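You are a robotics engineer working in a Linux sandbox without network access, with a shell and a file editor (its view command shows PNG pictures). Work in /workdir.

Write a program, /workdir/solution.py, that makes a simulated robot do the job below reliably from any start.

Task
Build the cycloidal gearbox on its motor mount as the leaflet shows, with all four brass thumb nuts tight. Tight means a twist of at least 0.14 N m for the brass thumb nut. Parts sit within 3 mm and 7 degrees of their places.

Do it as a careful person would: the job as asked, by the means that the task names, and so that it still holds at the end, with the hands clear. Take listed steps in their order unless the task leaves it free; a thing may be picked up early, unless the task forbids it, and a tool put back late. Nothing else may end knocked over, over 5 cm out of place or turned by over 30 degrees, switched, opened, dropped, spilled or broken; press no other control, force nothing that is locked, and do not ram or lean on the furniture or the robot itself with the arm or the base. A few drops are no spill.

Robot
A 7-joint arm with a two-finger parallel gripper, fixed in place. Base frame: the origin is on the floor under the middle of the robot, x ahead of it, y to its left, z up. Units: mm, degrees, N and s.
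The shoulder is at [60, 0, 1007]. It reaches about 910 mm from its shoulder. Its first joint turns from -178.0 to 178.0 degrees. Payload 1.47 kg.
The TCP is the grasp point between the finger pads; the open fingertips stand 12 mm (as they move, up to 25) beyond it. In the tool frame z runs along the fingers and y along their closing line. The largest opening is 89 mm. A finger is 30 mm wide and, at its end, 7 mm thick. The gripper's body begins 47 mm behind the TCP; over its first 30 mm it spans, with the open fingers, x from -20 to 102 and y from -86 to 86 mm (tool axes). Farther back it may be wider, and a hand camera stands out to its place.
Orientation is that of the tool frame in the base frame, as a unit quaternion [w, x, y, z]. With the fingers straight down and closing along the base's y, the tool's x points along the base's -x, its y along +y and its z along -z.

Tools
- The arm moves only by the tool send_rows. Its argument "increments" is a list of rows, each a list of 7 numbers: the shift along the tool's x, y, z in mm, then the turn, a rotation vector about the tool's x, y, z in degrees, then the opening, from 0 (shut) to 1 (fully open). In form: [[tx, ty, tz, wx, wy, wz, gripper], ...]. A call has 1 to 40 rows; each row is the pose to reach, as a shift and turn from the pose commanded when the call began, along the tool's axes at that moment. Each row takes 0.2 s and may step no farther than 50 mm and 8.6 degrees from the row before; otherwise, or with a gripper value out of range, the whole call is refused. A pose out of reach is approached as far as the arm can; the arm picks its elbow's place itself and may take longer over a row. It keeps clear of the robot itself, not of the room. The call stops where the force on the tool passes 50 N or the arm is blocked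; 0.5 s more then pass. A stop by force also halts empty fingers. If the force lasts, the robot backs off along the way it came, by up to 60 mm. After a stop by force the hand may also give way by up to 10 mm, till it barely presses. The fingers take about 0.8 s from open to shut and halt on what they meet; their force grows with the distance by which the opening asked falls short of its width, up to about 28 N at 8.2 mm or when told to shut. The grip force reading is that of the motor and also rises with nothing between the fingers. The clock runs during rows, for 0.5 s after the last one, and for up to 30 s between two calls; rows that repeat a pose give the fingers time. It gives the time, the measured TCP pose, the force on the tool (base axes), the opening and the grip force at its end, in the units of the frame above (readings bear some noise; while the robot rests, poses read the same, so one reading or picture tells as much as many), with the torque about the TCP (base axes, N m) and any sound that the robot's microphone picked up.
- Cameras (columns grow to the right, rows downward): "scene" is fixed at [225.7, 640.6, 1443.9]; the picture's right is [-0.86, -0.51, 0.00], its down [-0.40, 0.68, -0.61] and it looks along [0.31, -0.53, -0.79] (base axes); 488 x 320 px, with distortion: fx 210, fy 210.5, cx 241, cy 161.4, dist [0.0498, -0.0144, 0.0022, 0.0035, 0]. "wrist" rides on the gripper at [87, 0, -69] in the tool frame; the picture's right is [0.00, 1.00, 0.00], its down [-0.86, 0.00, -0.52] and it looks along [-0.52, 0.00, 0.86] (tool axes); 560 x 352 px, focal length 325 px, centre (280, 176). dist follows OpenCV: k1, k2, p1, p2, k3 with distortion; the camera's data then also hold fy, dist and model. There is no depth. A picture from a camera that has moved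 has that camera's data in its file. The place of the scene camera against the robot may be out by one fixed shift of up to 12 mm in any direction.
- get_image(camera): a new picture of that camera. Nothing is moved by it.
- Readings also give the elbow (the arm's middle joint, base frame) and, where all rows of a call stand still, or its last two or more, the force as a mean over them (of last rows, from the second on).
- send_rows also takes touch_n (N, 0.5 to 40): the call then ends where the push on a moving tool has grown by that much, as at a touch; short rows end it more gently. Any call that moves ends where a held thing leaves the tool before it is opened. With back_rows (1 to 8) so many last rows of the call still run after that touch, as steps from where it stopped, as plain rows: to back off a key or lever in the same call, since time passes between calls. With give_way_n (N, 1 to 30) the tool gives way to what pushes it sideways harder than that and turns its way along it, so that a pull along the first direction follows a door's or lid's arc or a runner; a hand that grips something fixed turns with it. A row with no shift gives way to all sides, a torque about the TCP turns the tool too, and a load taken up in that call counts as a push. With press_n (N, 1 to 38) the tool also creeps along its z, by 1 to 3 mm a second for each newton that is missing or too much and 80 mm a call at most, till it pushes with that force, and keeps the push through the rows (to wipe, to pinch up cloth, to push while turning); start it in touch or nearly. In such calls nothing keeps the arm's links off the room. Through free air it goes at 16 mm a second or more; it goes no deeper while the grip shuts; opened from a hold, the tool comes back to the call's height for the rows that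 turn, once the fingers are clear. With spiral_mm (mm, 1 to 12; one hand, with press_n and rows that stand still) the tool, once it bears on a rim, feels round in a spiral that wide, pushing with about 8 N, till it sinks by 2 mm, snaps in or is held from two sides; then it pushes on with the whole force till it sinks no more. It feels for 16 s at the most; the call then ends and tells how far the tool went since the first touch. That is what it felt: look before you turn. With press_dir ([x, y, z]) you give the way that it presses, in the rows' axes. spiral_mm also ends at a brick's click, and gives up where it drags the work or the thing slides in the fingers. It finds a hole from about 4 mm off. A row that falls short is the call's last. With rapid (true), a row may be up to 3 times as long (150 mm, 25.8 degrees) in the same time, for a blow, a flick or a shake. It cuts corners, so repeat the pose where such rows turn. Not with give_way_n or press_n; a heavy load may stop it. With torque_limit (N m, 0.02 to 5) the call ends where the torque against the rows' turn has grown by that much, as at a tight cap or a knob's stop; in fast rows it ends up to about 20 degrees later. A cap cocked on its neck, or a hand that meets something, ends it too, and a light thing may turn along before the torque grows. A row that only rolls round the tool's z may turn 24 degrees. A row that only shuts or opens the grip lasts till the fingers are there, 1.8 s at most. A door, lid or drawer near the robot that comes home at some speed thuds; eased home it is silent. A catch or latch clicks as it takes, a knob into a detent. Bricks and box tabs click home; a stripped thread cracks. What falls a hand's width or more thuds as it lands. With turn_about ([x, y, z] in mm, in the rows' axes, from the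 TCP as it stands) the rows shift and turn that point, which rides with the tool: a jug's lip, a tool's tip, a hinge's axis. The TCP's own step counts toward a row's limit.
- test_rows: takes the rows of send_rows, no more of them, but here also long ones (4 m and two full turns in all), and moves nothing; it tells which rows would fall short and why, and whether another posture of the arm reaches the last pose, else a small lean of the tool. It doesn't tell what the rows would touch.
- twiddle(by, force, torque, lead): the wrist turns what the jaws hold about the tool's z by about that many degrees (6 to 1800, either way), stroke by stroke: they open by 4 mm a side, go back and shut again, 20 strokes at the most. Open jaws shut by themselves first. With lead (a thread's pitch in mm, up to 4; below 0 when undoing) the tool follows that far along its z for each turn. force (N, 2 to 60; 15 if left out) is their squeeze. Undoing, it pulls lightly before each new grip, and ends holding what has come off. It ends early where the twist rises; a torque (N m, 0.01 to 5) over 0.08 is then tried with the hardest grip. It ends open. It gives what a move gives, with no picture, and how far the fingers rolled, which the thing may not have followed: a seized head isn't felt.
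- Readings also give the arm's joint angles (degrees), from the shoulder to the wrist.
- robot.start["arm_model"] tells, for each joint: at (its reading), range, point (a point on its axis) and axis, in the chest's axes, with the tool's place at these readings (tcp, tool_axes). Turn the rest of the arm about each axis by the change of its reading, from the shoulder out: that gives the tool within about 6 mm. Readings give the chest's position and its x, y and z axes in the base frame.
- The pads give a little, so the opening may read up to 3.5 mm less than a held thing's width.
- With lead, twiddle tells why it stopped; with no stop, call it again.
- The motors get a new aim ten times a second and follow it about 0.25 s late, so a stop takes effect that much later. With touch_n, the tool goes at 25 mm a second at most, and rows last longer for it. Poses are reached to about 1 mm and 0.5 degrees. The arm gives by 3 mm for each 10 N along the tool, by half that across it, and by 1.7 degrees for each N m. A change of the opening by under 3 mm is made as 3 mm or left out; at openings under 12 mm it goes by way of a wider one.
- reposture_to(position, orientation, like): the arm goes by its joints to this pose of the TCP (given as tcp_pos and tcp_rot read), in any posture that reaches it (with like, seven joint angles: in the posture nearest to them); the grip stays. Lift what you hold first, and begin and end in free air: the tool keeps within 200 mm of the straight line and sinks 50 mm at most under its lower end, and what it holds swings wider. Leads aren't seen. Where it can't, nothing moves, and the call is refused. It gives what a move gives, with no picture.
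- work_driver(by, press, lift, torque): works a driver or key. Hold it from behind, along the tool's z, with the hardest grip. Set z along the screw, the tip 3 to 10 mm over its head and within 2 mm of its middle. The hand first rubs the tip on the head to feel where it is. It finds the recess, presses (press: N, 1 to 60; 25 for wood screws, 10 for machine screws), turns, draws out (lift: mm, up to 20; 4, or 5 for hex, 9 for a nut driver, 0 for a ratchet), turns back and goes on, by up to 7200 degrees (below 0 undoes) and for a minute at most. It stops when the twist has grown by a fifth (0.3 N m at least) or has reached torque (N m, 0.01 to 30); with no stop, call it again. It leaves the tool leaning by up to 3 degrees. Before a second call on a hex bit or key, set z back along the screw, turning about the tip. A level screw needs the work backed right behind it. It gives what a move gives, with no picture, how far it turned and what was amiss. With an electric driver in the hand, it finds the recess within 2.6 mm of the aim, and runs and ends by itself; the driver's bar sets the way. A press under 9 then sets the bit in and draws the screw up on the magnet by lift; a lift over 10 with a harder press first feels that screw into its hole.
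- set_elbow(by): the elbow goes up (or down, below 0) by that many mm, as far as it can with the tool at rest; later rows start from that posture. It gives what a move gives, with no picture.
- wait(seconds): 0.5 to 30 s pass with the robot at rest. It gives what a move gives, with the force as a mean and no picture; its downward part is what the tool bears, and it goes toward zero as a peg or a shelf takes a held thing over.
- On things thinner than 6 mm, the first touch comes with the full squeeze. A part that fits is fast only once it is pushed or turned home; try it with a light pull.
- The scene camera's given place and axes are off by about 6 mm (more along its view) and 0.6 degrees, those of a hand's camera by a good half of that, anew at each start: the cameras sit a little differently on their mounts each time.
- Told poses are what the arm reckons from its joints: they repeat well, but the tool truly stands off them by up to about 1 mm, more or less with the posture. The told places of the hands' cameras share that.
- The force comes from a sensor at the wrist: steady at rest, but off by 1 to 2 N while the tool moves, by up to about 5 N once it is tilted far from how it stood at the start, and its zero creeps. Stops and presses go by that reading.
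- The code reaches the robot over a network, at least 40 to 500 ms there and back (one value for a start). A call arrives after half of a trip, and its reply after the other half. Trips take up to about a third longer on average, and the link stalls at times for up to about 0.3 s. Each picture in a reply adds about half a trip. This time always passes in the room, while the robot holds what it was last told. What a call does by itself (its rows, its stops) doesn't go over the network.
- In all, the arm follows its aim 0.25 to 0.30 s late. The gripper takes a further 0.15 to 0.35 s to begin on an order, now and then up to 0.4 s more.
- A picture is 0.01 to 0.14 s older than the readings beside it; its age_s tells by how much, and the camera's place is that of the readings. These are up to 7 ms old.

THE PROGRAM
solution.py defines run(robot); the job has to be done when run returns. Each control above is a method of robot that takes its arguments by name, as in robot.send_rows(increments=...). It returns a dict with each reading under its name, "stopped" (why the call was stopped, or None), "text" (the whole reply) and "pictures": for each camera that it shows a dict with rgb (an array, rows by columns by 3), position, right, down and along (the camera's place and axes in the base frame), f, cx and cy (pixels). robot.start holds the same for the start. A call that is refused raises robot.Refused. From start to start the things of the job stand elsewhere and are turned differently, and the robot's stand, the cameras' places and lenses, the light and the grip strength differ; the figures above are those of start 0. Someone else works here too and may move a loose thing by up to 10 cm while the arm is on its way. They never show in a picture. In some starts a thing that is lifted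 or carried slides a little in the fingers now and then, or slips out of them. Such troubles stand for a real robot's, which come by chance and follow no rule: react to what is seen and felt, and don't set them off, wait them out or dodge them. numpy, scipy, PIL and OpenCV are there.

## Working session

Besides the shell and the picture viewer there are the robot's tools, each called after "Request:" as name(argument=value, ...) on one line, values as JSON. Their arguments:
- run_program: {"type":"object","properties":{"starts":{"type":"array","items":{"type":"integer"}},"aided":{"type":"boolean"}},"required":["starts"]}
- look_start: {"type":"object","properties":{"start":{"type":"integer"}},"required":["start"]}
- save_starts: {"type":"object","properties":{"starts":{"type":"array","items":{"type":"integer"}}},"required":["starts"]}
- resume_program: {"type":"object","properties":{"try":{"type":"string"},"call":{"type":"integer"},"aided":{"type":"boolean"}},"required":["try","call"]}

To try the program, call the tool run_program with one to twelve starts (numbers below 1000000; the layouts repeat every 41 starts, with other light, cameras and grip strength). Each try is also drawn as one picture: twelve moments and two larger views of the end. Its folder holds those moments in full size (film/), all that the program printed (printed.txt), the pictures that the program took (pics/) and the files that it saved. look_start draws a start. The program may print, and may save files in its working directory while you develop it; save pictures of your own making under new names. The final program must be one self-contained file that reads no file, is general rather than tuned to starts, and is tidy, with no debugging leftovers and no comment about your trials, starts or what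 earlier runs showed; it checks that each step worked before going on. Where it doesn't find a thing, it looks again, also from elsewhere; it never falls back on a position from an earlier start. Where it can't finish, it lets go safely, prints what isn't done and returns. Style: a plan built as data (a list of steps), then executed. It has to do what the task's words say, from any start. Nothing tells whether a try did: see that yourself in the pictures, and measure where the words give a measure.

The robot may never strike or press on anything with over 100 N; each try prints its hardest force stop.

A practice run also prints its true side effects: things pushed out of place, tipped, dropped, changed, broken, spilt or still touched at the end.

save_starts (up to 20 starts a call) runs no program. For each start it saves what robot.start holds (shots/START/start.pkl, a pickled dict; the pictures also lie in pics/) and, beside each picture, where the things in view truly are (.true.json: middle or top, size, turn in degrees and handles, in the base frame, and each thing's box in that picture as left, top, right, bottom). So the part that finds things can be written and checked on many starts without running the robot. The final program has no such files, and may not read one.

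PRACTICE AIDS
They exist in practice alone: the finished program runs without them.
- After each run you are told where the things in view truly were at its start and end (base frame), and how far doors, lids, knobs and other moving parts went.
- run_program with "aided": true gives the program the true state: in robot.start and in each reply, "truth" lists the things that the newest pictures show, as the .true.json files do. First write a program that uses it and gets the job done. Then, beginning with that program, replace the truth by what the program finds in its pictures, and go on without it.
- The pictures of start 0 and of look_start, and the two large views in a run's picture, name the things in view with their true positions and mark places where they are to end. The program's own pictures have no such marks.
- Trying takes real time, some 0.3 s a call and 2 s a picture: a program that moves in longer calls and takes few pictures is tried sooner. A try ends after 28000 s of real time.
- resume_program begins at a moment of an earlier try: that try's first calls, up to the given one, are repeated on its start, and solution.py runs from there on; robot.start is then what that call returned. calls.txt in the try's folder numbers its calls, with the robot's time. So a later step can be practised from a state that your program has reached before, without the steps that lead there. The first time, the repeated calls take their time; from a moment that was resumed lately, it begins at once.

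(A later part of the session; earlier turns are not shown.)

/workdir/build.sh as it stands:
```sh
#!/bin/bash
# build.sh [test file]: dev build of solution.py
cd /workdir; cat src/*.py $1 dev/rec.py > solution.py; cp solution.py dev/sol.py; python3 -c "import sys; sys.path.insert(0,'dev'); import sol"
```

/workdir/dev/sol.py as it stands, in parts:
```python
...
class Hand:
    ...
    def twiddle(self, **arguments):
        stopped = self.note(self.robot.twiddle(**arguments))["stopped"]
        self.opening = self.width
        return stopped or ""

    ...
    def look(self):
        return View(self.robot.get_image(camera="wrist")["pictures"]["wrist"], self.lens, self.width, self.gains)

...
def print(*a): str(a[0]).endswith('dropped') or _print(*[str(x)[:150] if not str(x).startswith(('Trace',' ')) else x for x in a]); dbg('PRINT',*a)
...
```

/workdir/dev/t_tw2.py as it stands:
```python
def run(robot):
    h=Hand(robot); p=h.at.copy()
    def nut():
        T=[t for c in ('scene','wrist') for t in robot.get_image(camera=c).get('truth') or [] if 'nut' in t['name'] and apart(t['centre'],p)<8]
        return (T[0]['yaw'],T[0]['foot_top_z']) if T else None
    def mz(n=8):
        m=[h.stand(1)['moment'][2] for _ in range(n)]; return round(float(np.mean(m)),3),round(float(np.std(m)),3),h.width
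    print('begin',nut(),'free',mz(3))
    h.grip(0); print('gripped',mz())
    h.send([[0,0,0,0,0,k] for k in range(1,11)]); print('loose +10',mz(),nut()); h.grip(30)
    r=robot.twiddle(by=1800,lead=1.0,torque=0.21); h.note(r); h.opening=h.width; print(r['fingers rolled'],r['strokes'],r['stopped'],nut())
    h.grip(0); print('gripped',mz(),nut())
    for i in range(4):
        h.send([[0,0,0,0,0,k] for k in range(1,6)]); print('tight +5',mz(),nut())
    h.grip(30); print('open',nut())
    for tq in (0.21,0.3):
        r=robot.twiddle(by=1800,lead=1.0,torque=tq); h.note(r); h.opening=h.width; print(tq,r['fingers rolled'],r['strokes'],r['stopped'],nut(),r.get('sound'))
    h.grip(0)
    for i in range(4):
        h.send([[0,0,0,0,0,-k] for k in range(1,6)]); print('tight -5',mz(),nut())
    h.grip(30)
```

Request:
resume_program(try="039_start53", call=491, aided=true)

```text
start 53: the program ran to its end; ended at 1795 s after 139 calls; force stops 0; side effects: none; picture: runs/040_start53/film.png
truly, at the start (base frame, mm): red cam middle [645.0, -218.0, 744.0], turned -6.0 degrees; bronze bush middle [440.0, -419.0, 744.0], turned -48.0 degrees; orange lobed disc middle [286.0, -88.0, 744.0], turned -165.0 degrees; blue cam middle [484.0, -255.0, 744.0], turned -24.0 degrees; bronze bush middle [307.0, -410.0, 744.0], turned -154.0 degrees; teal lobed disc middle [299.0, -336.0, 744.0], turned 62.0 degrees; steel ring pin middle [556.0, 69.0, 768.0], turned -85.0 degrees; steel ring pin middle [559.0, 39.0, 768.0], turned -85.0 degrees; steel ring pin middle [561.0, 9.0, 768.0], turned -85.0 degrees; steel ring pin middle [564.0, -21.0, 768.0], turned -85.0 degrees; steel ring pin middle [588.0, 72.0, 768.0], turned -85.0 degrees; steel ring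 pin middle [591.0, 42.0, 768.0], turned -85.0 degrees; steel ring pin middle [593.0, 12.0, 768.0], turned -85.0 degrees; steel ring pin middle [596.0, -18.0, 768.0], turned -85.0 degrees; dark output flange middle [320.0, -189.0, 766.0], turned -126.0 degrees; square gearbox cover middle [403.0, 58.0, 752.0], turned -117.0 degrees
truly, at the end (base frame, mm): orange lobed disc middle [488.0, -151.0, 806.0], turned -140.0 degrees; teal lobed disc middle [488.0, -149.0, 815.0], turned 143.0 degrees; steel ring pin middle [464.0, -172.0, 813.0], turned -135.0 degrees; steel ring pin middle [464.0, -127.0, 813.0], turned 35.0 degrees; steel ring pin middle [487.0, -118.0, 813.0], turned -10.0 degrees; steel ring pin middle [510.0, -127.0, 813.0], turned -135.0 degrees; steel ring pin middle [519.0, -150.0, 813.0], turned 35.0 degrees; steel ring pin middle [510.0, -172.0, 813.0], turned 36.0 degrees; steel ring pin middle [487.0, -182.0, 813.0], turned -55.0 degrees; dark output flange middle [487.0, -150.0, 830.0], turned -89.0 degrees; square gearbox cover middle [487.0, -150.0, 840.0], turned 180.0 degrees; brass thumb nut middle [447.0, -110.0, 845.0], turned -160.0 degrees; brass thumb nut middle [447.0, -190.0, 845.0], turned -57.0 degrees; brass thumb nut middle [527.0, -190.0, 845.0], turned 5.0 degrees; gearbox leaflet middle [776.0, -80.0, 873.0], turned -92.0 degrees; purple stepper driver middle [615.0, -585.0, 751.0], turned -86.0 degrees
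begin (-161.0, [839.0, 853.0]) free (-0.01, 0.0, 29.6)
gripped (-0.014, 0.005, 19.2)
loose +10 (-0.019, 0.003, 19.2) (-170.0, [839.0, 853.0])
338.0 8 the twist at the wrist rose to the torque asked for (-55.0, [838.0, 852.0])
gripped (0.021, 0.063, 19.5) (-55.0, [838.0, 852.0])
tight +5 (0.064, 0.079, 19.5) (-56.0, [838.0, 852.0])
tight +5 (0.016, 0.054, 20.0) (-56.0, [838.0, 852.0])
tight +5 (-0.033, 0.069, 20.0) (-57.0, [838.0, 852.0])
tight +5 (-0.05, 0.06, 19.5) (-56.0, [838.0, 852.0])
open (-56.0, [838.0, 852.0])
0.21 1.0 2 the twist at the wrist rose to the torque asked for (-56.0, [838.0, 852.0]) None
0.3 183.0 5 the twist at the wrist rose to the torque asked for (-60.0, [838.0, 852.0]) None
tight -5 (0.004, 0.01, 19.5) (-59.0, [838.0, 852.0])
tight -5 (0.081, 0.062, 19.5) (-58.0, [838.0, 852.0])
tight -5 (-0.028, 0.056, 19.2) (-58.0, [838.0, 852.0])
tight -5 (-0.036, 0.038, 19.5) (-57.0, [838.0, 852.0])
real s 375 cpu 1
```

```bash
cd /workdir && python3 - <<'EOF'
s=open('dev/t_tw2.py').read()
s=s[:s.index("    print('begin'")]+'''    for tq in (0.03,0.05,0.08,0.11,0.14,0.17,0.21,0.25,0.3,0.35,0.4,0.5,0.7,1.0):
        r=robot.twiddle(by=1800,lead=1.0,torque=tq); print(tq,r['fingers rolled'],r['strokes'],nut()[0],(r['stopped'] or '').replace('the twist at the wrist rose to the torque asked for','ok'),[l for l in r['text'].split('\\n') if 'sound' in l or 'heard' in l])
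'''
open('dev/t_tw2.py','w').write(s)
EOF
./build.sh dev/t_tw2.py
```

```text
(no output)
```

Request:
resume_program(try="039_start53", call=491, aided=true)

```text
start 53: the program ran to its end; ended at 2050 s after 42 calls; force stops 0; side effects: none; picture: runs/041_start53/film.png
truly, at the start (base frame, mm): red cam middle [645.0, -218.0, 744.0], turned -6.0 degrees; bronze bush middle [440.0, -419.0, 744.0], turned -48.0 degrees; orange lobed disc middle [286.0, -88.0, 744.0], turned -165.0 degrees; blue cam middle [484.0, -255.0, 744.0], turned -24.0 degrees; bronze bush middle [307.0, -410.0, 744.0], turned -154.0 degrees; teal lobed disc middle [299.0, -336.0, 744.0], turned 62.0 degrees; steel ring pin middle [556.0, 69.0, 768.0], turned -85.0 degrees; steel ring pin middle [559.0, 39.0, 768.0], turned -85.0 degrees; steel ring pin middle [561.0, 9.0, 768.0], turned -85.0 degrees; steel ring pin middle [564.0, -21.0, 768.0], turned -85.0 degrees; steel ring pin middle [588.0, 72.0, 768.0], turned -85.0 degrees; steel ring pin middle [591.0, 42.0, 768.0], turned -85.0 degrees; steel ring pin middle [593.0, 12.0, 768.0], turned -85.0 degrees; steel ring pin middle [596.0, -18.0, 768.0], turned -85.0 degrees; dark output flange middle [320.0, -189.0, 766.0], turned -126.0 degrees; square gearbox cover middle [403.0, 58.0, 752.0], turned -117.0 degrees
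truly, at the end (base frame, mm): steel ring pin middle [464.0, -172.0, 813.0], turned -135.0 degrees; steel ring pin middle [455.0, -150.0, 813.0], turned 35.0 degrees; steel ring pin middle [510.0, -127.0, 813.0], turned -135.0 degrees; steel ring pin middle [519.0, -150.0, 813.0], turned 35.0 degrees; steel ring pin middle [510.0, -172.0, 813.0], turned 36.0 degrees; steel ring pin middle [487.0, -182.0, 813.0], turned -55.0 degrees; dark output flange middle [487.0, -150.0, 830.0], turned -89.0 degrees; square gearbox cover middle [487.0, -150.0, 840.0], turned 180.0 degrees; brass thumb nut middle [447.0, -110.0, 845.0], turned -160.0 degrees; brass thumb nut middle [447.0, -190.0, 845.0], turned -66.0 degrees; brass thumb nut middle [527.0, -190.0, 845.0], turned 5.0 degrees; gearbox leaflet middle [776.0, -80.0, 873.0], turned -92.0 degrees; purple stepper driver middle [615.0, -585.0, 751.0], turned -86.0 degrees
0.03 225.0 6 -27.0 ok []
0.05 2.0 2 -31.0 ok []
0.08 1.0 2 -36.0 ok []
0.11 1.0 2 -39.0 ok []
0.14 1.0 2 -43.0 ok []
0.17 1.0 2 -52.0 ok []
0.21 1.0 2 -53.0 ok []
0.25 428.0 7 -51.0 ok []
0.3 536.0 7 -57.0 ok []
0.35 279.0 4 -59.0 it turns too hard, or the strokes slip, at about 0.33 N m []
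0.4 209.0 4 -60.0 it turns too hard, or the strokes slip, at about 0.35 N m []
0.5 960.0 6 -63.0  []
0.7 551.0 6 -64.0 it turns too hard, or the strokes slip, at about 0.32 N m []
1.0 511.0 8 -66.0 it turns too hard, or the strokes slip, at about 0.34 N m []
real s 706 cpu 1
```

```bash
cd /workdir && cat > dev/stats.py <<'EOF'
import sys,re,glob,collections,numpy as np
C=collections.defaultdict(list); F=collections.defaultdict(list); P=collections.Counter(); look=collections.defaultdict(list)
for pre in sys.argv[1:]:
  for f in sorted(glob.glob(f'/workdir/runs/{pre}*/log.txt')):
    for seg in re.split(r'@\d+ --- step \d+ ',open(f).read())[3:]:
        name=re.sub(r' \d$','',seg.split('\n')[0]); C[name].append((seg.count(' offer'),seg.count(' pressed'),seg.count(' spiral ')))
        F[name]+=[float(x) for x in re.findall(r'felt (-?[\d.]+)',seg)[-1:]]; look[name]+=[float(x) for x in re.findall(r'look ([\d.]+)',seg)]
        for p in re.findall(r'PRINT [^:\n]*: (.*)',seg): P[re.sub(r'[\d.\-]+','N',p)[:70]]+=1
for k,v in C.items(): print(k,'offers',dict(collections.Counter(x[0] for x in v)),'spirals',dict(collections.Counter(x[2] for x in v)),'felt',min(F[k]),max(F[k]),'look',sorted(x for x in look[k] if x>0.5)[:3])
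print(P)
EOF
python3 dev/stats.py 027 033 039
```

```text
fit red cam offers {1: 35} spirals {1: 29, 0: 3, 2: 3} felt -0.47 0.23 look [0.72, 0.73, 0.77]
fit bronze bush offers {1: 70} spirals {1: 23, 0: 46, 2: 1} felt -0.58 0.12 look [0.73, 0.78, 0.78]
fit orange disc offers {1: 35} spirals {0: 28, 1: 7} felt -0.24 0.36 look [0.78, 0.85, 0.87]
fit blue cam offers {1: 34, 2: 1} spirals {0: 11, 1: 22, 2: 1, 4: 1} felt -0.57 0.23 look [0.79, 0.8, 0.81]
fit teal disc offers {1: 35} spirals {0: 31, 1: 4} felt -0.44 0.36 look [0.82, 0.84, 0.84]
fit ring pin offers {1: 277, 0: 2, 2: 1} spirals {0: 275, 1: 4, 2: 1} felt -1.22 -0.12 look [0.55, 0.56, 0.56]
fit output flange offers {0: 1, 2: 30, 3: 2} spirals {0: 33} felt 0.45 1.35 look [0.67, 0.68, 0.68]
fit cover offers {1: 32} spirals {0: 31, 1: 1} felt -0.3 0.2 look [0.84, 0.85, 0.86]
screw on thumb nut offers {1: 128} spirals {0: 122, 1: 6} felt -0.54 0.26 look [0.79, 0.8, 0.8]
Counter({'the fingers hold nothing': 32, 'no loose ring pin is found': 13, 'no loose output flange is found': 6, 'fit ring pin N; fit output flange; fit cover; screw on thumb nut N; sc': 2, 'fit output flange; fit cover; screw on thumb nut N; screw on thumb nut': 1, 'the thumb nut did not get tight: the twist did not rise': 1, 'the blue cam stays N mm over its seat': 1, 'the ring pin is not felt in its place': 1})
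```

```bash
cd /workdir && cat build.sh && wc -l src/*.py && cat src/10_shapes.py src/20_vision.py
```

```text
#!/bin/bash
# build.sh [test file]: dev build of solution.py
cd /workdir; cat src/*.py $1 dev/rec.py > solution.py; cp solution.py dev/sol.py; python3 -c "import sys; sys.path.insert(0,'dev'); import sol"
  186 src/10_shapes.py
  278 src/20_vision.py
   94 src/25_strays.py
  150 src/30_arm.py
  237 src/40_bench.py
  186 src/45_grasps.py
  587 src/50_job.py
 1718 total
"""Builds the cycloidal gearbox on its motor mount. Units: mm, degrees, N."""
import re
from contextlib import suppress
from dataclasses import dataclass, replace
from functools import lru_cache
from itertools import product

import cv2
import numpy as np
from scipy.ndimage import binary_fill_holes, gaussian_filter1d, maximum_filter
from scipy.optimize import least_squares
from scipy.spatial.transform import Rotation


class Trouble(Exception):
    """A step did not work; the message says what was seen or felt."""


# ---------------------------------------------------------------- geometry
# The pose of a thing is [x, y, z of its foot, yaw]; a fallen thing leans toward its yaw.
# An outline is an array of rows [point, normal]; the normal points away from the face it bounds.

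UP = np.array([0.0, 0.0, 1.0])


def polar(radius, angle, z=0.0):
    return np.array([radius * np.cos(np.radians(angle)), radius * np.sin(np.radians(angle)), z])


def heading(vector):
    return float(np.degrees(np.arctan2(vector[1], vector[0])))


def wrap(angle, period=360.0):
    return (angle + period / 2) % period - period / 2


def apart(a, b):
    """Distance as seen from above."""
    return float(np.hypot(a[0] - b[0], a[1] - b[1]))


def spin(angle):
    c, s, _ = polar(1, angle)
    return np.array([[c, -s, 0], [s, c, 0], [0, 0, 1]])


def placed(rows, pose):
    """Points, or an outline, taken from a thing's own frame to the base frame."""
    rows, turn = np.asarray(rows, float), spin(pose[3]).T
    points = rows[..., :3] @ turn + pose[:3]
    return points if rows.shape[-1] == 3 else np.hstack([points, rows[:, 3:] @ turn])


def leaning(points, lean):
    c, s, _ = polar(1, lean)
    return points @ np.array([[c, 0, -s], [0, 1, 0], [s, 0, c]])


def rim(radius, centre, count=40, start=0.0, end=360.0):
    angles = start + (np.arange(count) + 0.5) * (end - start) / count
    return np.array([[*(polar(radius, a) + centre), *polar(1, a)] for a in angles])


def drum(radius, low, high):
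    return np.vstack([rim(radius, z * UP, 24)[:, :3] for z in (low, high)])


def hollow(outline):
    return outline * [1, 1, 1, -1, -1, -1]


def holes(number, circle, radius, z, first=0.0):
    return np.vstack([hollow(rim(radius, polar(circle, first + 360 * k / number, z), 14))
                      for k in range(number)])


def side(distance, half, z, angle=0.0, count=16):
    rows = [[distance, y, z, 1, 0, 0] for y in np.linspace(-half, half, count)]
    return placed(rows, [0, 0, 0, angle])


def dee(radius, flat, x, z):
    """A circle round (x, 0) with a flat toward +x."""
    cut = np.degrees(np.arccos(flat / radius))
    return np.vstack([rim(radius, [x, 0, z], 24, cut + 8, 352 - cut),
                      side(x + flat, 0.75 * polar(radius, cut)[1], z, count=12)])


def lobes(valley, z):
    a = np.linspace(0, 2 * np.pi, 98, endpoint=False)
    radius = 27.85 - 1.8 * np.cos(7 * a) - 0.19 * np.cos(14 * a)
    points = np.stack([radius * np.cos(a), radius * np.sin(a), np.full_like(a, z)], 1)
    normals = np.cross(np.roll(points, -1, 0) - np.roll(points, 1, 0), UP)
    normals /= np.linalg.norm(normals, axis=1, keepdims=True)
    return placed(np.hstack([points, normals]), [0, 0, 0, valley])


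# ---------------------------------------------------------------- the kit

BENCH_Z = 740.0          # height of the bench top
PLATE = 60.0             # heights on the mount, from its foot
WASHER = PLATE + 1.8
SHAFT_TOP = PLATE + 25.5
POST_TOP = PLATE + 28.2
STUD_TOP = PLATE + 46.3
THROW = 1.8              # eccentricity of the cams
DRIVE_CIRCLE = 19.0
PIN_CIRCLE = 32.0
STUD_CIRCLE = 40.0 * 2 ** 0.5


@dataclass(eq=False)
class Kind:
    name: str
    outline: np.ndarray   # edges of its upper faces, the main face first
    shade: tuple          # mix of R, G, B and greenness in which those faces stand out bright
    hues: tuple           # range of the main face's hue, None for grey
    period: float         # turn after which it looks the same, 0 if round
    half: tuple           # half length, half width and corner radius from above
    height: float
    width: float = 0.0    # between the fingers
    probe: float = 1.0    # opening at which the fingertips bear on it alone, once it is fitted
    tips: float = 2.5     # height of the fingertips over its foot, when gripped
    ledge: float = 0.0    # height of its wide part, where it is gripped above that
    push: float = 10.0    # force that it stands without tipping in the fingers
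    body: tuple = ()      # its convex pieces, the widest first
    rests: tuple = (0, 90)   # leans at which it rests on a level; 180 too if its ends differ

    def __post_init__(self):
        self.body = self.body or (drum(self.width / 2, 0, self.height),)
        self.hull = np.vstack(self.body)
        self.size = np.hypot(self.half[0], self.height / 2)

    @property
    def face(self):
        return self.outline[np.abs(self.outline[:, 2] - self.outline[0, 2]) < 2.5]


def cam_outline(offset):
    return np.vstack([rim(7.6, 9 * UP), hollow(dee(4.6, 3.4, offset, 9))])


def ring_outline(outer, inner, z):
    return np.vstack([rim(outer, z * UP), hollow(rim(inner, z * UP, 28))])


def disc_outline(valley):
    return np.vstack([lobes(valley, 9), holes(7, DRIVE_CIRCLE, 4.3, 9), hollow(rim(12.3, 9 * UP))])


def square(half, z):
    return np.vstack([side(50, half, z, 90 * k) for k in range(4)])


RED_CAM = Kind("red cam", cam_outline(-THROW), (1, -0.3, 0), (-20, 20), 360,
               (8, 8, 8), 9, 16, 11, push=3)
BLUE_CAM = Kind("blue cam", cam_outline(THROW), (0, -0.3, 1), (200, 250), 360,
                (8, 8, 8), 9, 16, 11, push=3)
BUSH = Kind("bronze bush", ring_outline(11.5, 8.8, 9), (1, 0, -0.3), (25, 75), 0,
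            (12, 12, 12), 9, 24, 19.5, push=3)
NUT = Kind("thumb nut", ring_outline(9.3, 3.7, 14), (1, 0, -0.3), (33, 80), 0,
           (10, 10, 10), 14, 20, 10, 3.5, body=(drum(10, 4, 14), drum(7, 0, 4)), rests=(0, 90, 180))
ORANGE_DISC = Kind("orange disc", disc_outline(0), (0.9, 0.4, -0.3), (8, 34), 360 / 7,
                   (30, 30, 30), 9, 56.6, 36)
TEAL_DISC = Kind("teal disc", disc_outline(180), (-0.8, 0.3, 1), (160, 195), 360 / 7,
                 (30, 30, 30), 9, 56.6, 36)
FLANGE = Kind("output flange", np.vstack([rim(25, 23.5 * UP, 60), rim(11.6, 52 * UP)]),
              (0, -0.3, 0, -250), None, 360 / 7, (25, 25, 25), 52, 24, 14, 38, 23.5,
              body=(drum(25, 17, 23.5), drum(12, 23.5, 52), drum(21, 0, 17)), rests=(0, 115, 180))
COVER = Kind("cover", np.vstack([square(40, 9), holes(8, PIN_CIRCLE, 4.6, 9),
                                 holes(4, STUD_CIRCLE, 3.4, 9, 45), ring_outline(20.4, 12.6, 23.7)]),
             (0.6, -0.3, 0.7), None, 90, (50, 50, 6), 24, 42, 31, 12.5, 10,
             body=(np.vstack([square(47, 0), square(47, 10)])[:, :3], drum(21, 10, 24)), rests=(0, 180))
PIN = Kind("ring pin", rim(3.0, 46 * UP, 20), (-0.3, 0, 1), None, 0, (4, 4, 4), 46, 8, 1, 33)
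RACK = Kind("pin rack", np.vstack([side(62, 25, 20, a, 12) for a in (0, 180)]
                                  + [side(32, 54, 20, a, 24) for a in (90, 270)]),
            (1.3, -0.5, -0.2), (15, 65), 180, (62, 32, 4), 20)
MOUNT = Kind("motor mount", np.vstack([square(27, PLATE), holes(8, PIN_CIRCLE, 4.3, PLATE),
                                       hollow(rim(23, WASHER * UP, 48))]),
             (0.6, -0.3, 0.7), None, 90, (50, 50, 6), STUD_TOP)
RACK_HOLES = np.array([[x, y, 5.0] for y in (-16, 16) for x in (-45, -15, 15, 45)])
LEAFLET_HALF, LEAFLET_DEPTH, LEAFLET_HEIGHT = 210.0, 193.0, 265.0
CAMS, DISCS = (RED_CAM, BLUE_CAM), (ORANGE_DISC, TEAL_DISC)


# ---------------------------------------------------------------- seeing

CAMERA_AT = np.array([87.0, 0.0, -69.0])                       # in the tool frame
CAMERA_AXES = np.array([[0, 1, 0], [-0.8562, 0, -0.5167], [-0.5167, 0, 0.8562]]).T
MAT_COLOUR = np.array([0.76, 1.0, 0.84])
# What may be amiss with the hand camera: shift, turn, focal length (%), distortion (%).
LENS_SPREAD = np.array([3.0, 3.0, 3.0, 0.5, 0.5, 0.5, 1.5, 2.0])


def tip_reach(width):
    """How far the fingertips stand beyond the TCP at an opening."""
    return float(np.sqrt(55 ** 2 - (width / 2 - 9) ** 2) - 29.9)


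def greenness(rgb):
    return np.log((rgb[..., 1] + 4) / (0.7 * rgb[..., 0] + 0.3 * rgb[..., 2] + 4))


class View:
    """A picture with its camera. Pixels that show the fingers are left out."""

    def __init__(self, picture, lens=np.zeros(8), width=None, gains=np.ones(3)):
        self.raw = np.float32(picture["rgb"])
        self.rgb = self.raw * np.float32(gains)
        axes = np.array([picture["right"], picture["down"], picture["along"]], float).T
        self.told = np.array(picture["position"], float), Rotation.from_matrix(axes).as_matrix(), picture["f"]
        self.middle = np.array([picture["cx"], picture["cy"]]) - 0.5
        self.correct(lens)
        self.clear = np.zeros(self.rgb.shape[:2], np.float32)
        self.clear[2:-2, 2:-2] = 1
        if width is not None:
            tool = self.told[1] @ CAMERA_AXES.T
            for way in (-1, 1):
                finger = [[x, way * (width / 2 + y), tip_reach(width) - back]
                          for x in (-15, 15) for y, back in ((1, 0), (8, 0), (1, 60), (22, 60))]
                self.hide((np.array(finger) - CAMERA_AT) @ tool.T + self.told[0])

    def correct(self, lens):
        place, axes, focal = self.told
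        self.place = place + axes @ lens[:3]
        self.axes = axes @ Rotation.from_rotvec(lens[3:6], degrees=True).as_matrix()
        self.focal, self.bulge = focal * (1 + lens[6] / 100), lens[7] / 100

    def hide(self, points):
        """Leaves out what lies behind the hull of these points."""
        cv2.fillConvexPoly(self.clear, cv2.convexHull(self.project(points).round().astype(np.int32)), 0)

    def project(self, points):
        local = (points - self.place) @ self.axes
        flat = np.clip(local[..., :2] / np.maximum(local[..., 2:], 1.0), -2, 2)
        return flat * self.focal * (1 + self.bulge * (flat ** 2).sum(-1, keepdims=True)) + self.middle

    def sample(self, image, points, smooth=cv2.INTER_LINEAR):
        pixels = self.project(points if points.ndim == 3 else points[None]).astype(np.float32)
        values = cv2.remap(image, pixels[..., 0], pixels[..., 1], smooth)
        return values if points.ndim == 3 else values[0]

    def shows(self, points):
        return self.sample(self.clear, points) > 0.99

    def shaded(self, shade):
        return np.dstack([self.rgb, greenness(self.rgb)])[..., :len(shade)] @ np.float32(shade)

    def balanced(self):
        """The picture with the green mat as its white balance."""
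        pixels = self.rgb[::4, ::4].reshape(-1, 3)
        mat = pixels[(greenness(pixels) > 0.12) & (pixels[:, 1] > 35)]
        return np.float32(self.rgb * (MAT_COLOUR / np.median(mat, 0) if len(mat) > 200 else 1 / 128))


def across_sight(view, point):
    """Two axes across the line of sight to a point, and one along it."""
    return np.linalg.svd([point - view.place])[2][[1, 2, 0]]


def level_grid(centre, span, step, z):
    ticks = np.arange(-round(span / step), round(span / step) + 1) * step
    x, y = np.meshgrid(ticks + centre[0], ticks + centre[1])
    return np.stack([x, y, np.full_like(x, z)], -1)


def match(view, kind, near, span, step, yaws=None):
    """Slides a kind's outline over the picture; gives (score, pose), the best first."""
    face = kind.face
    size = np.hypot(face[:, 0], face[:, 1]).max()
    if yaws is None:
        yaws = np.arange(0, kind.period, step * (30 if size < 10 else 100 / size)) if kind.period else [0]
    grid = level_grid(near, span + size + 2 * step, step, near[2] + face[0, 2])
    image = cv2.GaussianBlur(view.sample(view.shaded(kind.shade), grid), (0, 0), 0.8)
    slope_y, slope_x = np.gradient(image)
    seen = cv2.erode(view.shows(grid).astype(np.float32), np.ones((5, 5)))
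    weight = seen / (np.hypot(slope_x, slope_y) + 4.0)
    reach = int(size / step) + 2
    best, best_yaw = np.full(image.shape, -1.0), np.zeros(image.shape)
    for yaw in yaws:
        rows = placed(face, [0, 0, 0, yaw])
        across, down = (np.round(rows[:, :2] / step).astype(int) + reach).T
        score = 0
        for slope, normal in ((slope_x, rows[:, 3]), (slope_y, rows[:, 4])):
            kernel = np.zeros((2 * reach + 1,) * 2, np.float32)
            np.add.at(kernel, (down, across), -normal / len(rows))
            score = score + cv2.filter2D(slope * weight, -1, kernel, borderType=cv2.BORDER_CONSTANT)
        best_yaw[score > best] = yaw
        best = np.maximum(best, score)
    inside = np.abs(grid[..., :2] - near[:2]).max(-1) <= span
    peaks = np.argwhere((best == maximum_filter(best, reach)) & (best > 0.2) & inside)
    found = [(best[i, j], np.array([*grid[i, j, :2], near[2], best_yaw[i, j]])) for i, j in peaks]
    return sorted(found, key=lambda hit: -hit[0])


def has_colour(view, kind, pose):
    """Whether the main face has the kind's colour. A cam or disc whose face glares is told by its walls."""
    rows, image = placed(kind.face, pose), view.balanced()
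    points = rows[:, :3] - (1.2 if kind.half[0] < 15 else 2.0) * rows[:, 3:]
    points = points[view.shows(points)]
    if len(points) < len(rows) / 3:
        return False
    if is_coloured(view.sample(image, points), kind):
        return True
    if kind is FLANGE or np.median(view.sample(view.raw, points).max(1)) < 225:
        return False
    walls = view.sample(image, np.vstack([rows[:, :3] - depth * UP for depth in (3, 6)]))
    richest = walls[np.argsort(walls.min(1) / (walls.max(1) + 0.01))[:len(walls) // 6]]
    return kind not in CAMS + DISCS or is_coloured(richest, kind)


def is_coloured(pixels, kind):
    hue, saturation, _ = cv2.cvtColor(np.median(pixels, 0)[None, None], cv2.COLOR_RGB2HSV)[0, 0]
    if kind.hues is None:
        return saturation < 0.3 and not (90 < hue < 170 and saturation > 0.15)
    return (hue - kind.hues[0]) % 360 <= kind.hues[1] - kind.hues[0] and saturation > 0.15


def find_edges(view, image, rows, window):
    """For each outline point: the pixel where the face ends, the edge's normal, and if it is there."""
    step = min(0.1, window / 10) if window < 2.5 else window / 25
    offsets = np.arange(-window - 3 * step, window + 3.5 * step, step)
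    lines = rows[:, None, :3] + rows[:, None, 3:] * offsets[None, :, None]
    fall = -gaussian_filter1d(view.sample(image, lines, cv2.INTER_CUBIC), 0.2 / step, 1, order=1) / step
    at = fall.argmax(1)
    points = rows[:, :3] + rows[:, 3:] * offsets[at][:, None]
    pixel_size = np.linalg.norm(points - view.place, axis=1) / view.focal
    there = (at > 2) & (at < len(offsets) - 3) & (fall.max(1) * pixel_size > 4) & view.shows(points)
    pixels = view.project(points)
    along = view.project(points + 0.1 * np.cross(UP, rows[:, 3:])) - pixels
    along /= np.linalg.norm(along, axis=1, keepdims=True) + 1e-9
    return pixels, along[:, ::-1] * [1, -1], there


def fit(views, shade, model, guess, spread, windows=(2.0, 1.0, 0.8)):
    """Adjusts the numbers of a model till its outline lies on the edges in the views.

    Gives the numbers and the share of the outline in view that lies on an edge."""
    guess, spread = np.array(guess, float), np.array(spread, float)
    images = [view.shaded(shade) for view in views]
    change = np.zeros(len(guess))
    for window in windows:
        rows = model(guess + change * spread)
        edges = [find_edges(view, image, rows, window) for view, image in zip(views, images)]

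        def misses(trial):
            points = model(guess + trial * spread)[:, :3]
            return np.concatenate([((view.project(points) - pixels) * normals).sum(1)[there]
                                   for view, (pixels, normals, there) in zip(views, edges)])

        def softened(trial):
            miss, scale = misses(trial), max(0.4, window / 2)
            return np.concatenate([np.sign(miss) * scale * np.sqrt(np.log1p((miss / scale) ** 2)), trial])

        change = least_squares(softened, change, max_nfev=15).x
    on_edge = (np.abs(misses(change)) < 1.0).sum()
    in_view = sum(view.shows(rows[:, :3]).sum() for view in views)
    return guess + change * spread, on_edge / max(in_view, len(rows) * len(views) / 2)


def refine(views, kind, pose, rise=0.01, windows=(2.0, 1.0, 0.8)):
    """Fits the pose of a thing; rise is how unsure its height is."""
    return fit(views, kind.shade, lambda trial: placed(kind.outline, trial), pose,
               [5, 5, rise, 20 if kind.period else 0.01], windows)


def spot(view, kind, near, span, step, least=0.4):
    """The things of a kind that a view shows round a place, as (score, pose), the best first."""
    return [(score, pose) for score, pose in match(view, kind, np.asarray(near, float), span, step)[:12]
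            if score > least and has_colour(view, kind, pose)]


def standing(views, kind, near):
    """The score and the pose of a thing that stands about level near a place, at whatever height."""
    face, step = kind.face[0, 2] * UP, 0.6 if kind.half[1] < 30 else 1.0
    hits = [(*hit, view) for view in views for hit in match(view, kind, near, 14, step)[:1]]
    hits = sorted((hit for hit in hits if hit[0] > 0.5), key=lambda hit: -hit[0])[:3]
    if len(hits) < 2:
        return 0.0, None
    scores, poses, views = zip(*hits)
    across = [across_sight(view, pose[:3] + face)[:2] for pose, view in zip(poses, views)]
    point, missed, *_ = np.linalg.lstsq(np.vstack(across), np.ravel([a @ v.place for a, v in zip(across, views)]), rcond=None)
    if missed.sum() > 8 or not any(map(has_colour, views, [kind] * 3, poses)):
        return 0.0, None
    return scores[1], refine(views, kind, np.r_[point - face, poses[0][3]], rise=3)[0]


def mat_bearing(picture):
    """In which direction the green mat lies from the shoulder."""
    view = View(picture)
    grid = level_grid(SHOULDER, 800, 8, BENCH_Z)
    rgb = cv2.GaussianBlur(view.sample(view.rgb, grid), (0, 0), 1.5)
    usable = view.shows(grid) & (np.linalg.norm(grid[..., :2] - SHOULDER[:2], axis=-1) < 800)
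    green = greenness(rgb)
    mat = usable & (green > np.mean(np.percentile(green[usable], [20, 95])))
    count, labels, sizes, _ = cv2.connectedComponentsWithStats(mat.astype(np.uint8))
    if count < 2:
        return 0.0
    return heading(grid[labels == 1 + sizes[1:, cv2.CC_STAT_AREA].argmax()].mean(0) - SHOULDER)


def colour_gains(view, mount):
    """The gains that take the colour cast out of a camera, by the mat round the mount."""
    ring = np.vstack([rim(radius, mount[:3], 60)[:, :3] for radius in (90, 110, 130, 150)])
    mat = np.median(view.sample(view.raw, ring[view.shows(ring)]), 0)
    return MAT_COLOUR * mat[1] / mat


def calibrate(views, mount):
    """Finds the hand camera's errors and the mount's pose from views all round the mount."""
    def model(numbers):
        for view in views:
            view.correct(numbers[:8])
        return placed(MOUNT.outline, numbers[8:])

    targets = []
    for view in views:
        hits = match(view, MOUNT, mount, 14, 0.8, mount[3] + np.arange(-4, 5, 2))
        if not hits:
            raise Trouble("the mount is missing in a close view")
        pose, _ = refine([view], MOUNT, hits[0][1], 8, (3.0, 1.5, 1.0))
        targets.append(view.project(placed(MOUNT.outline, pose)[::8, :3]))
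    guess, spread = np.r_[np.zeros(8), mount], np.r_[LENS_SPREAD, 20, 20, 0.15, 10]

    def misses(change):
        points = model(guess + change * spread)[::8, :3]
        return np.concatenate([(view.project(points) - target).ravel()
                               for view, target in zip(views, targets)] + [change])

    rough = guess + least_squares(misses, np.zeros(12), loss="soft_l1").x * spread
    numbers, share = fit(views, MOUNT.shade, model, rough, spread, (1.2, 1.0))
    if share < 0.6:
        raise Trouble("the close views of the mount do not agree")
    return numbers[:8], numbers[8:]


def shaft_flat(view, mount):
    """The yaw of the flat on the motor shaft: on that side its bright end is cut away."""
    mount, _ = refine([view], MOUNT, mount, windows=(1.0,))
    edge = [[2.7, y, SHAFT_TOP - 0.8] for y in (-1, 0, 1)]
    sides = sorted((view.sample(view.rgb, placed(edge, [*mount[:3], yaw])).mean(), yaw)
                   for yaw in mount[3] + np.arange(0, 360, 90))
    if sides[0][0] > 0.8 * sides[1][0]:
        raise Trouble("the flat of the motor shaft is not seen")
    return sides[0][1]


def flange_yaw(view, pose):
    """The yaw of the standing flange, by the edges of the drive pins that show under its plate."""
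    across = polar(1, heading(pose[:3] - view.place) + 90)
    foot = pose[:3] + across * (across @ (refine([view], FLANGE, pose)[0] - pose)[:3])
    view.hide(rim(FLANGE.half[0] + 0.5, foot + 17 * UP)[:, :3])
    image = np.log(view.rgb.mean(2) + 10)

    def contrast(yaw):
        points = foot + [polar(DRIVE_CIRCLE, yaw + k * FLANGE.period, z) for k in range(7) for z in range(1, 14)]
        shades = [view.sample(image, points + way * across, cv2.INTER_CUBIC) for way in (-3.5, -1.3, 1.3, 3.5)]
        edges = np.sqrt(np.abs((shades[0] - shades[1]) * (shades[3] - shades[2])))
        return np.average(edges, weights=view.shows(points) + 1e-6)

    return max(np.arange(0, FLANGE.period, 0.5), key=contrast)
```

```bash
cd /workdir && cat src/25_strays.py src/30_arm.py
```

```text
# ---------------------------------------------------------------- seeing fallen parts
# A part that has slipped out may lie anyhow and on anything. It is sought by its colour
# and silhouette in several pictures at once.

ODD_LEANS = {PIN: (45, 60, 75), NUT: (35,), COVER: (10,), FLANGE: (15, 35, 55, 75, 95, 135)}


def ramp(values, none, full):
    return np.clip((np.float32(values) - none) / (full - none), 0, 1)


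def likeness(view, kind):
    """For each of a kind's shown pieces: how much each pixel looks like it. Of steel pins only the gleam shows."""
    rgb = cv2.GaussianBlur(view.balanced(), (0, 0), 0.7)
    hue, saturation, value = np.moveaxis(cv2.cvtColor(rgb, cv2.COLOR_RGB2HSV), -1, 0)
    if kind.hues:
        off_hue = np.abs(wrap(hue - np.mean(kind.hues))) / np.ptp(kind.hues)
        return [ramp(off_hue, 0.55, 0.35) * ramp(saturation, 0.2, 0.6) * ramp(value, 0.1, 0.25)]
    grey = ramp(greenness(128 * rgb), 0.2, 0.12) * ramp(saturation, 0.35, 0.2)
    white = np.uint8(np.clip(80 * rgb.min(2), 0, 255))
    gleam = grey * ramp(cv2.subtract(white, cv2.medianBlur(white, 25)), 8, 48)
    if kind is FLANGE:
        return [np.maximum(grey * ramp(value, 1.4, 0.9), ramp(value, 0.55, 0.4)), 1.3 * gleam]
    return [gleam if kind is PIN else grey * ramp(value, 0.6, 0.9)]


def shown_pieces(kind, lean):
    """The pieces of a part that show, in groups that look alike."""
    if kind is PIN:
        return [[drum(2.4, 1, 45) - [2.8, 0, 0] if lean else drum(3.2, 45, 46)]]
    return [kind.body[:2], [drum(21, 0, 13)]] if kind is FLANGE and lean else [kind.body[:2]]


def contrast(image, pieces, band):
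    """For each place of a silhouette: how much brighter the image is in it than in a band round it."""
    size = 2 * (int(np.abs(np.vstack(pieces)).max()) + band) + 5
    fine = np.zeros((3 * size, 3 * size), np.float32)
    for piece in pieces:
        cv2.fillConvexPoly(fine, cv2.convexHull(np.int32(3 * piece + 1.5 * size)), 1)
    inside = cv2.resize(fine, (size, size), interpolation=cv2.INTER_AREA)
    outside = cv2.dilate(inside, cv2.getStructuringElement(cv2.MORPH_ELLIPSE, (2 * band + 1,) * 2)) - inside
    return cv2.filter2D(image, -1, inside / inside.sum() - outside / outside.sum())


def glimpses(sights, kind, near, span):
    """The points over the mat at which several pictures show a spot of the kind's size, the clearest first."""
    thin = min(kind.width, kind.height)
    radius = 0.8 * np.sqrt(thin * kind.half[0] / 2)
    step = max(2, radius / 3)
    grid = level_grid(near, span, step, BENCH_Z).reshape(1, -1, 3) + np.arange(thin / 2, 140, step)[:, None, None] * UP
    spots = []
    for view, (image, *_) in sights:
        pixels = radius * view.focal / np.linalg.norm(view.place - near)
        spots.append(view.sample(contrast(image, [drum(pixels, 0, 0)[:, :2]], int(pixels) + 2) * view.clear, grid))
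    score = np.sort(spots, 0)[-3:-1].mean(0)
    peaks = (score == maximum_filter(score, 5)) & (score > 0.12)
    return grid[peaks][np.argsort(-score[peaks])]


def fit_silhouette(sights, kind, near, span, attitudes, floor):
    """The best (score, middle, yaw, lean) of a part near a point. One that rests on the floor there counts more."""
    step = max(0.6, kind.size / 24)
    ticks = np.linspace(-span, span, 2 * min(12, round(span / step)) + 1)
    shifts = np.stack(np.meshgrid(ticks, ticks, ticks), -1).reshape(-1, 3)
    heights, sides, fits = near[2] + shifts[:, 2] - floor(near + shifts), [], []
    for view, images in sights:
        frame = across_sight(view, near)
        grid = near + level_grid((0, 0), 1.8 * span + 1.7 * kind.size, step, 0) @ frame
        x, y, _ = np.round(shifts @ frame.T / step).astype(int).T + len(grid) // 2
        sides.append((frame[:2].T / step, [view.sample(image, grid) for image in images], y * len(grid) + x))
    for yaw, lean in attitudes:
        (hull,), *groups = [[leaning(piece - kind.height / 2 * UP, lean) @ spin(yaw).T for piece in group]
                            for group in ([kind.hull], *shown_pieces(kind, lean))]
        score = sum(contrast(patch, [piece @ frame for piece in group], max(4, int(3 / step))).take(index)
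                    for frame, patches, index in sides for patch, group in zip(patches, groups))
        score = score / len(sides) - 0.05 * (lean not in kind.rests)
        propped = 0.15 if kind is PIN and not lean else 0.7
        score -= np.interp(heights + hull[:, 2].min(), [-26, -21, -5, -0.7, 0.7, 6], [1, propped, 0.15, 0, 0, 0.12])
        fits.append((score.max(), near + shifts[score.argmax()], yaw, lean))
    return max(fits, key=lambda found: found[0])


def lying(sights, kind, near, floor):
    """The score, pose and lean of a part of which there is a glimpse at a point."""
    attitudes = [(yaw, lean) for lean in kind.rests + ODD_LEANS.get(kind, (20, 40, 65))
                 for yaw in range(0, 360, 10 if lean % 180 or kind is COVER else 360)]
    _, middle, yaw, lean = fit_silhouette(sights, kind, near, kind.size, attitudes, floor)
    attitudes = [(yaw + turn, lean + more) for turn in range(-6, 7, 2)
                 for more in ((0,) if lean in kind.rests else (-9, -4, 0, 4, 9))]
    score, middle, yaw, lean = fit_silhouette(sights, kind, middle, kind.size / 5, attitudes, floor)
    lean = lean if lean > 25 else 0
    return score, np.r_[placed(leaning(-kind.height / 2 * UP, lean), [*middle, yaw]), yaw], lean


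# ---------------------------------------------------------------- moving
# The tool's attitude is a yaw, the heading in which its camera looks, and a tilt,
# which swings the fingers toward that heading. Yaws are not wrapped: they follow joint 7.

SHOULDER = np.array([60.0, 0.0, 1007.0])
FULL_OPENING = 88.8
WRIST_REACH = 646.0


def attitude(yaw, tilt=0.0):
    return Rotation.from_euler("ZY", [yaw, 180 - tilt], degrees=True).as_matrix()


def easy_yaw(point):
    """The yaw at which joint 7 stands in the middle of its range."""
    return heading(np.asarray(point)[:2] - SHOULDER[:2]) + 180


def easy_tilt(point):
    """A raised hand that leans more than this over a point folds the arm."""
    return float(np.interp(apart(point, SHOULDER), [350, 550, 800], [-15, -28, -45]))


def stretch(point, yaw, tilt):
    """How far the wrist is from the shoulder."""
    along = attitude(yaw, tilt)[:, 2]
    flange = point - 246.8 * along - SHOULDER
    outward = flange - (flange @ along) * along
    return float(np.linalg.norm(flange - 76 * outward / np.linalg.norm(outward)))


def in_reach(point, yaw, tilt, spare=6.0):
    return 130 < stretch(point, yaw, tilt) < WRIST_REACH - spare and abs(yaw - easy_yaw(point)) < 168


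class Hand:
    """The arm and its gripper, with their latest readings."""

    def __init__(self, robot):
        self.robot = robot
        self.lens, self.gains = np.zeros(8), np.ones(3)
        self.note(robot.start)
        self.opening = self.width

    def note(self, reply):
        w, x, y, z = reply["tcp_rot"]
        self.at = np.array(reply["tcp_pos"], float)
        self.axes = Rotation.from_quat([x, y, z, w]).as_matrix()
        self.width, self.joints = reply["width"], reply["joint angles"]
        self.force = np.array(reply["contact_force"], float)
        by_joint = easy_yaw(self.at) - self.joints[6]
        self.yaw = by_joint + wrap(heading(self.axes[:, 1]) - 90 - by_joint)
        self.tilt = float(np.degrees(np.arcsin(-self.axes[2, 0])))
        return reply

    @property
    def holding(self):
        return self.opening == 0 and self.width > 3

    def send(self, rows, **options):
        grip = float(np.clip(self.opening / FULL_OPENING, 0, 1))
        held = self.holding
        reply = self.note(self.robot.send_rows(increments=[[*map(float, row), grip] for row in rows], **options))
        if held and (not self.holding or "left the tool" in (reply["stopped"] or "")):
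            self.width = 0.0
            raise Trouble("the fingers hold nothing")
        return reply

    def stand(self, rows, **options):
        return self.send([np.zeros(6)] * rows, **options)

    def row(self, point, axes):
        turn = Rotation.from_matrix(self.axes.T @ axes).as_rotvec(degrees=True)
        return np.r_[self.axes.T @ (point - self.at), turn]

    def move(self, point, yaw=None, tilt=None, rest=0, pace=45.0, **options):
        """Goes straight to a pose, easing in and out, and rests there for some rows."""
        goal = np.r_[point, self.yaw if yaw is None else yaw, self.tilt if tilt is None else tilt]
        while True:
            start = np.r_[self.at, self.yaw, self.tilt]
            way = goal - start
            length = max(np.linalg.norm(way[:3]) / pace, np.linalg.norm(way[3:]) / 8, 1e-6)
            if length <= 20:
                break
            halfway = start + way / 2
            self.move(halfway[:3], *halfway[3:])
        ease = [step for step in (0.07, 0.4) if 3 * step < length]
        margin = max(ease, default=0)
        marks = np.linspace(margin, length - margin, int(np.ceil(length - 2 * margin)) + 1)[1:]
        marks = [*ease[1:], *marks, *[length - step for step in ([0] + ease)[-2::-1]]]
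        poses = [start + way * mark / length for mark in marks]
        rows = [self.row(pose[:3], attitude(*pose[3:])) for pose in poses]
        reply = self.send(rows + rows[-1:] * rest, **options)
        if "touch_n" in options and reply["stopped"]:
            return False
        if reply["stopped"] or np.linalg.norm(self.at - goal[:3]) > 5 or abs(self.yaw - goal[3]) > 3:
            raise Trouble(f"the arm did not get to {goal.round()}: {reply['stopped'] or 'out of reach'}")
        return True

    def creep(self, way, touch, step=2.4):
        """Shifts the tool slowly; tells whether it went all the way without a touch."""
        count = int(np.clip(np.linalg.norm(way) / step, 1, 40))
        rows = [self.row(self.at + way * (k + 1) / count, self.axes) for k in range(count)]
        return not self.send(rows, touch_n=touch)["stopped"]

    def press(self, force, rows, **options):
        """Presses down for a while, and then takes the strain out of the arm."""
        unloaded = self.force
        stopped = self.stand(rows, press_n=force, press_dir=[*map(float, -self.axes[2])], **options)["stopped"]
        for _ in range(0 if stopped else 5):
            load = self.force - unloaded
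            if np.linalg.norm(load) < 2:
                break
            self.send([np.r_[load @ self.axes * max(0.3, 1.2 / np.linalg.norm(load)), 0, 0, 0]] * 2)
        return stopped or ""

    def twiddle(self, **arguments):
        stopped = self.note(self.robot.twiddle(**arguments))["stopped"]
        self.opening = self.width
        return stopped or ""

    def rise(self, z):
        if self.at[2] < z - 3:
            self.move([*self.at[:2], z])

    def square_up(self, point, yaw, tilt=0.0):
        """Goes to a pose in free air by the joints, ending with the elbow on top."""
        x, y, z, w = Rotation.from_matrix(attitude(yaw, tilt)).as_quat()
        like = [easy_yaw(point) - 180, 10, 0, 100, 0, 70, easy_yaw(point) - yaw]
        self.note(self.robot.reposture_to(position=[*map(float, point)], like=[*map(float, like)],
                                          orientation=[*map(float, (w, x, y, z))]))

    def grip(self, opening):
        self.opening = opening
        self.stand(1)

    def look(self):
        return View(self.robot.get_image(camera="wrist")["pictures"]["wrist"], self.lens, self.width, self.gains)

    def look_at(self, target, distance, yaw, tilt, pixel=(0, 0)):
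        """Takes a picture that shows the target so many pixels off its middle."""
        self.move(viewpoint(target, distance, yaw, tilt, pixel), yaw, tilt, rest=3)
        return self.look()


def viewpoint(target, distance, yaw, tilt, pixel=(0, 0)):
    ray = CAMERA_AXES @ np.r_[pixel, 325.0]
    return np.asarray(target[:3]) - attitude(yaw, tilt) @ (CAMERA_AT + distance * ray / np.linalg.norm(ray))
```

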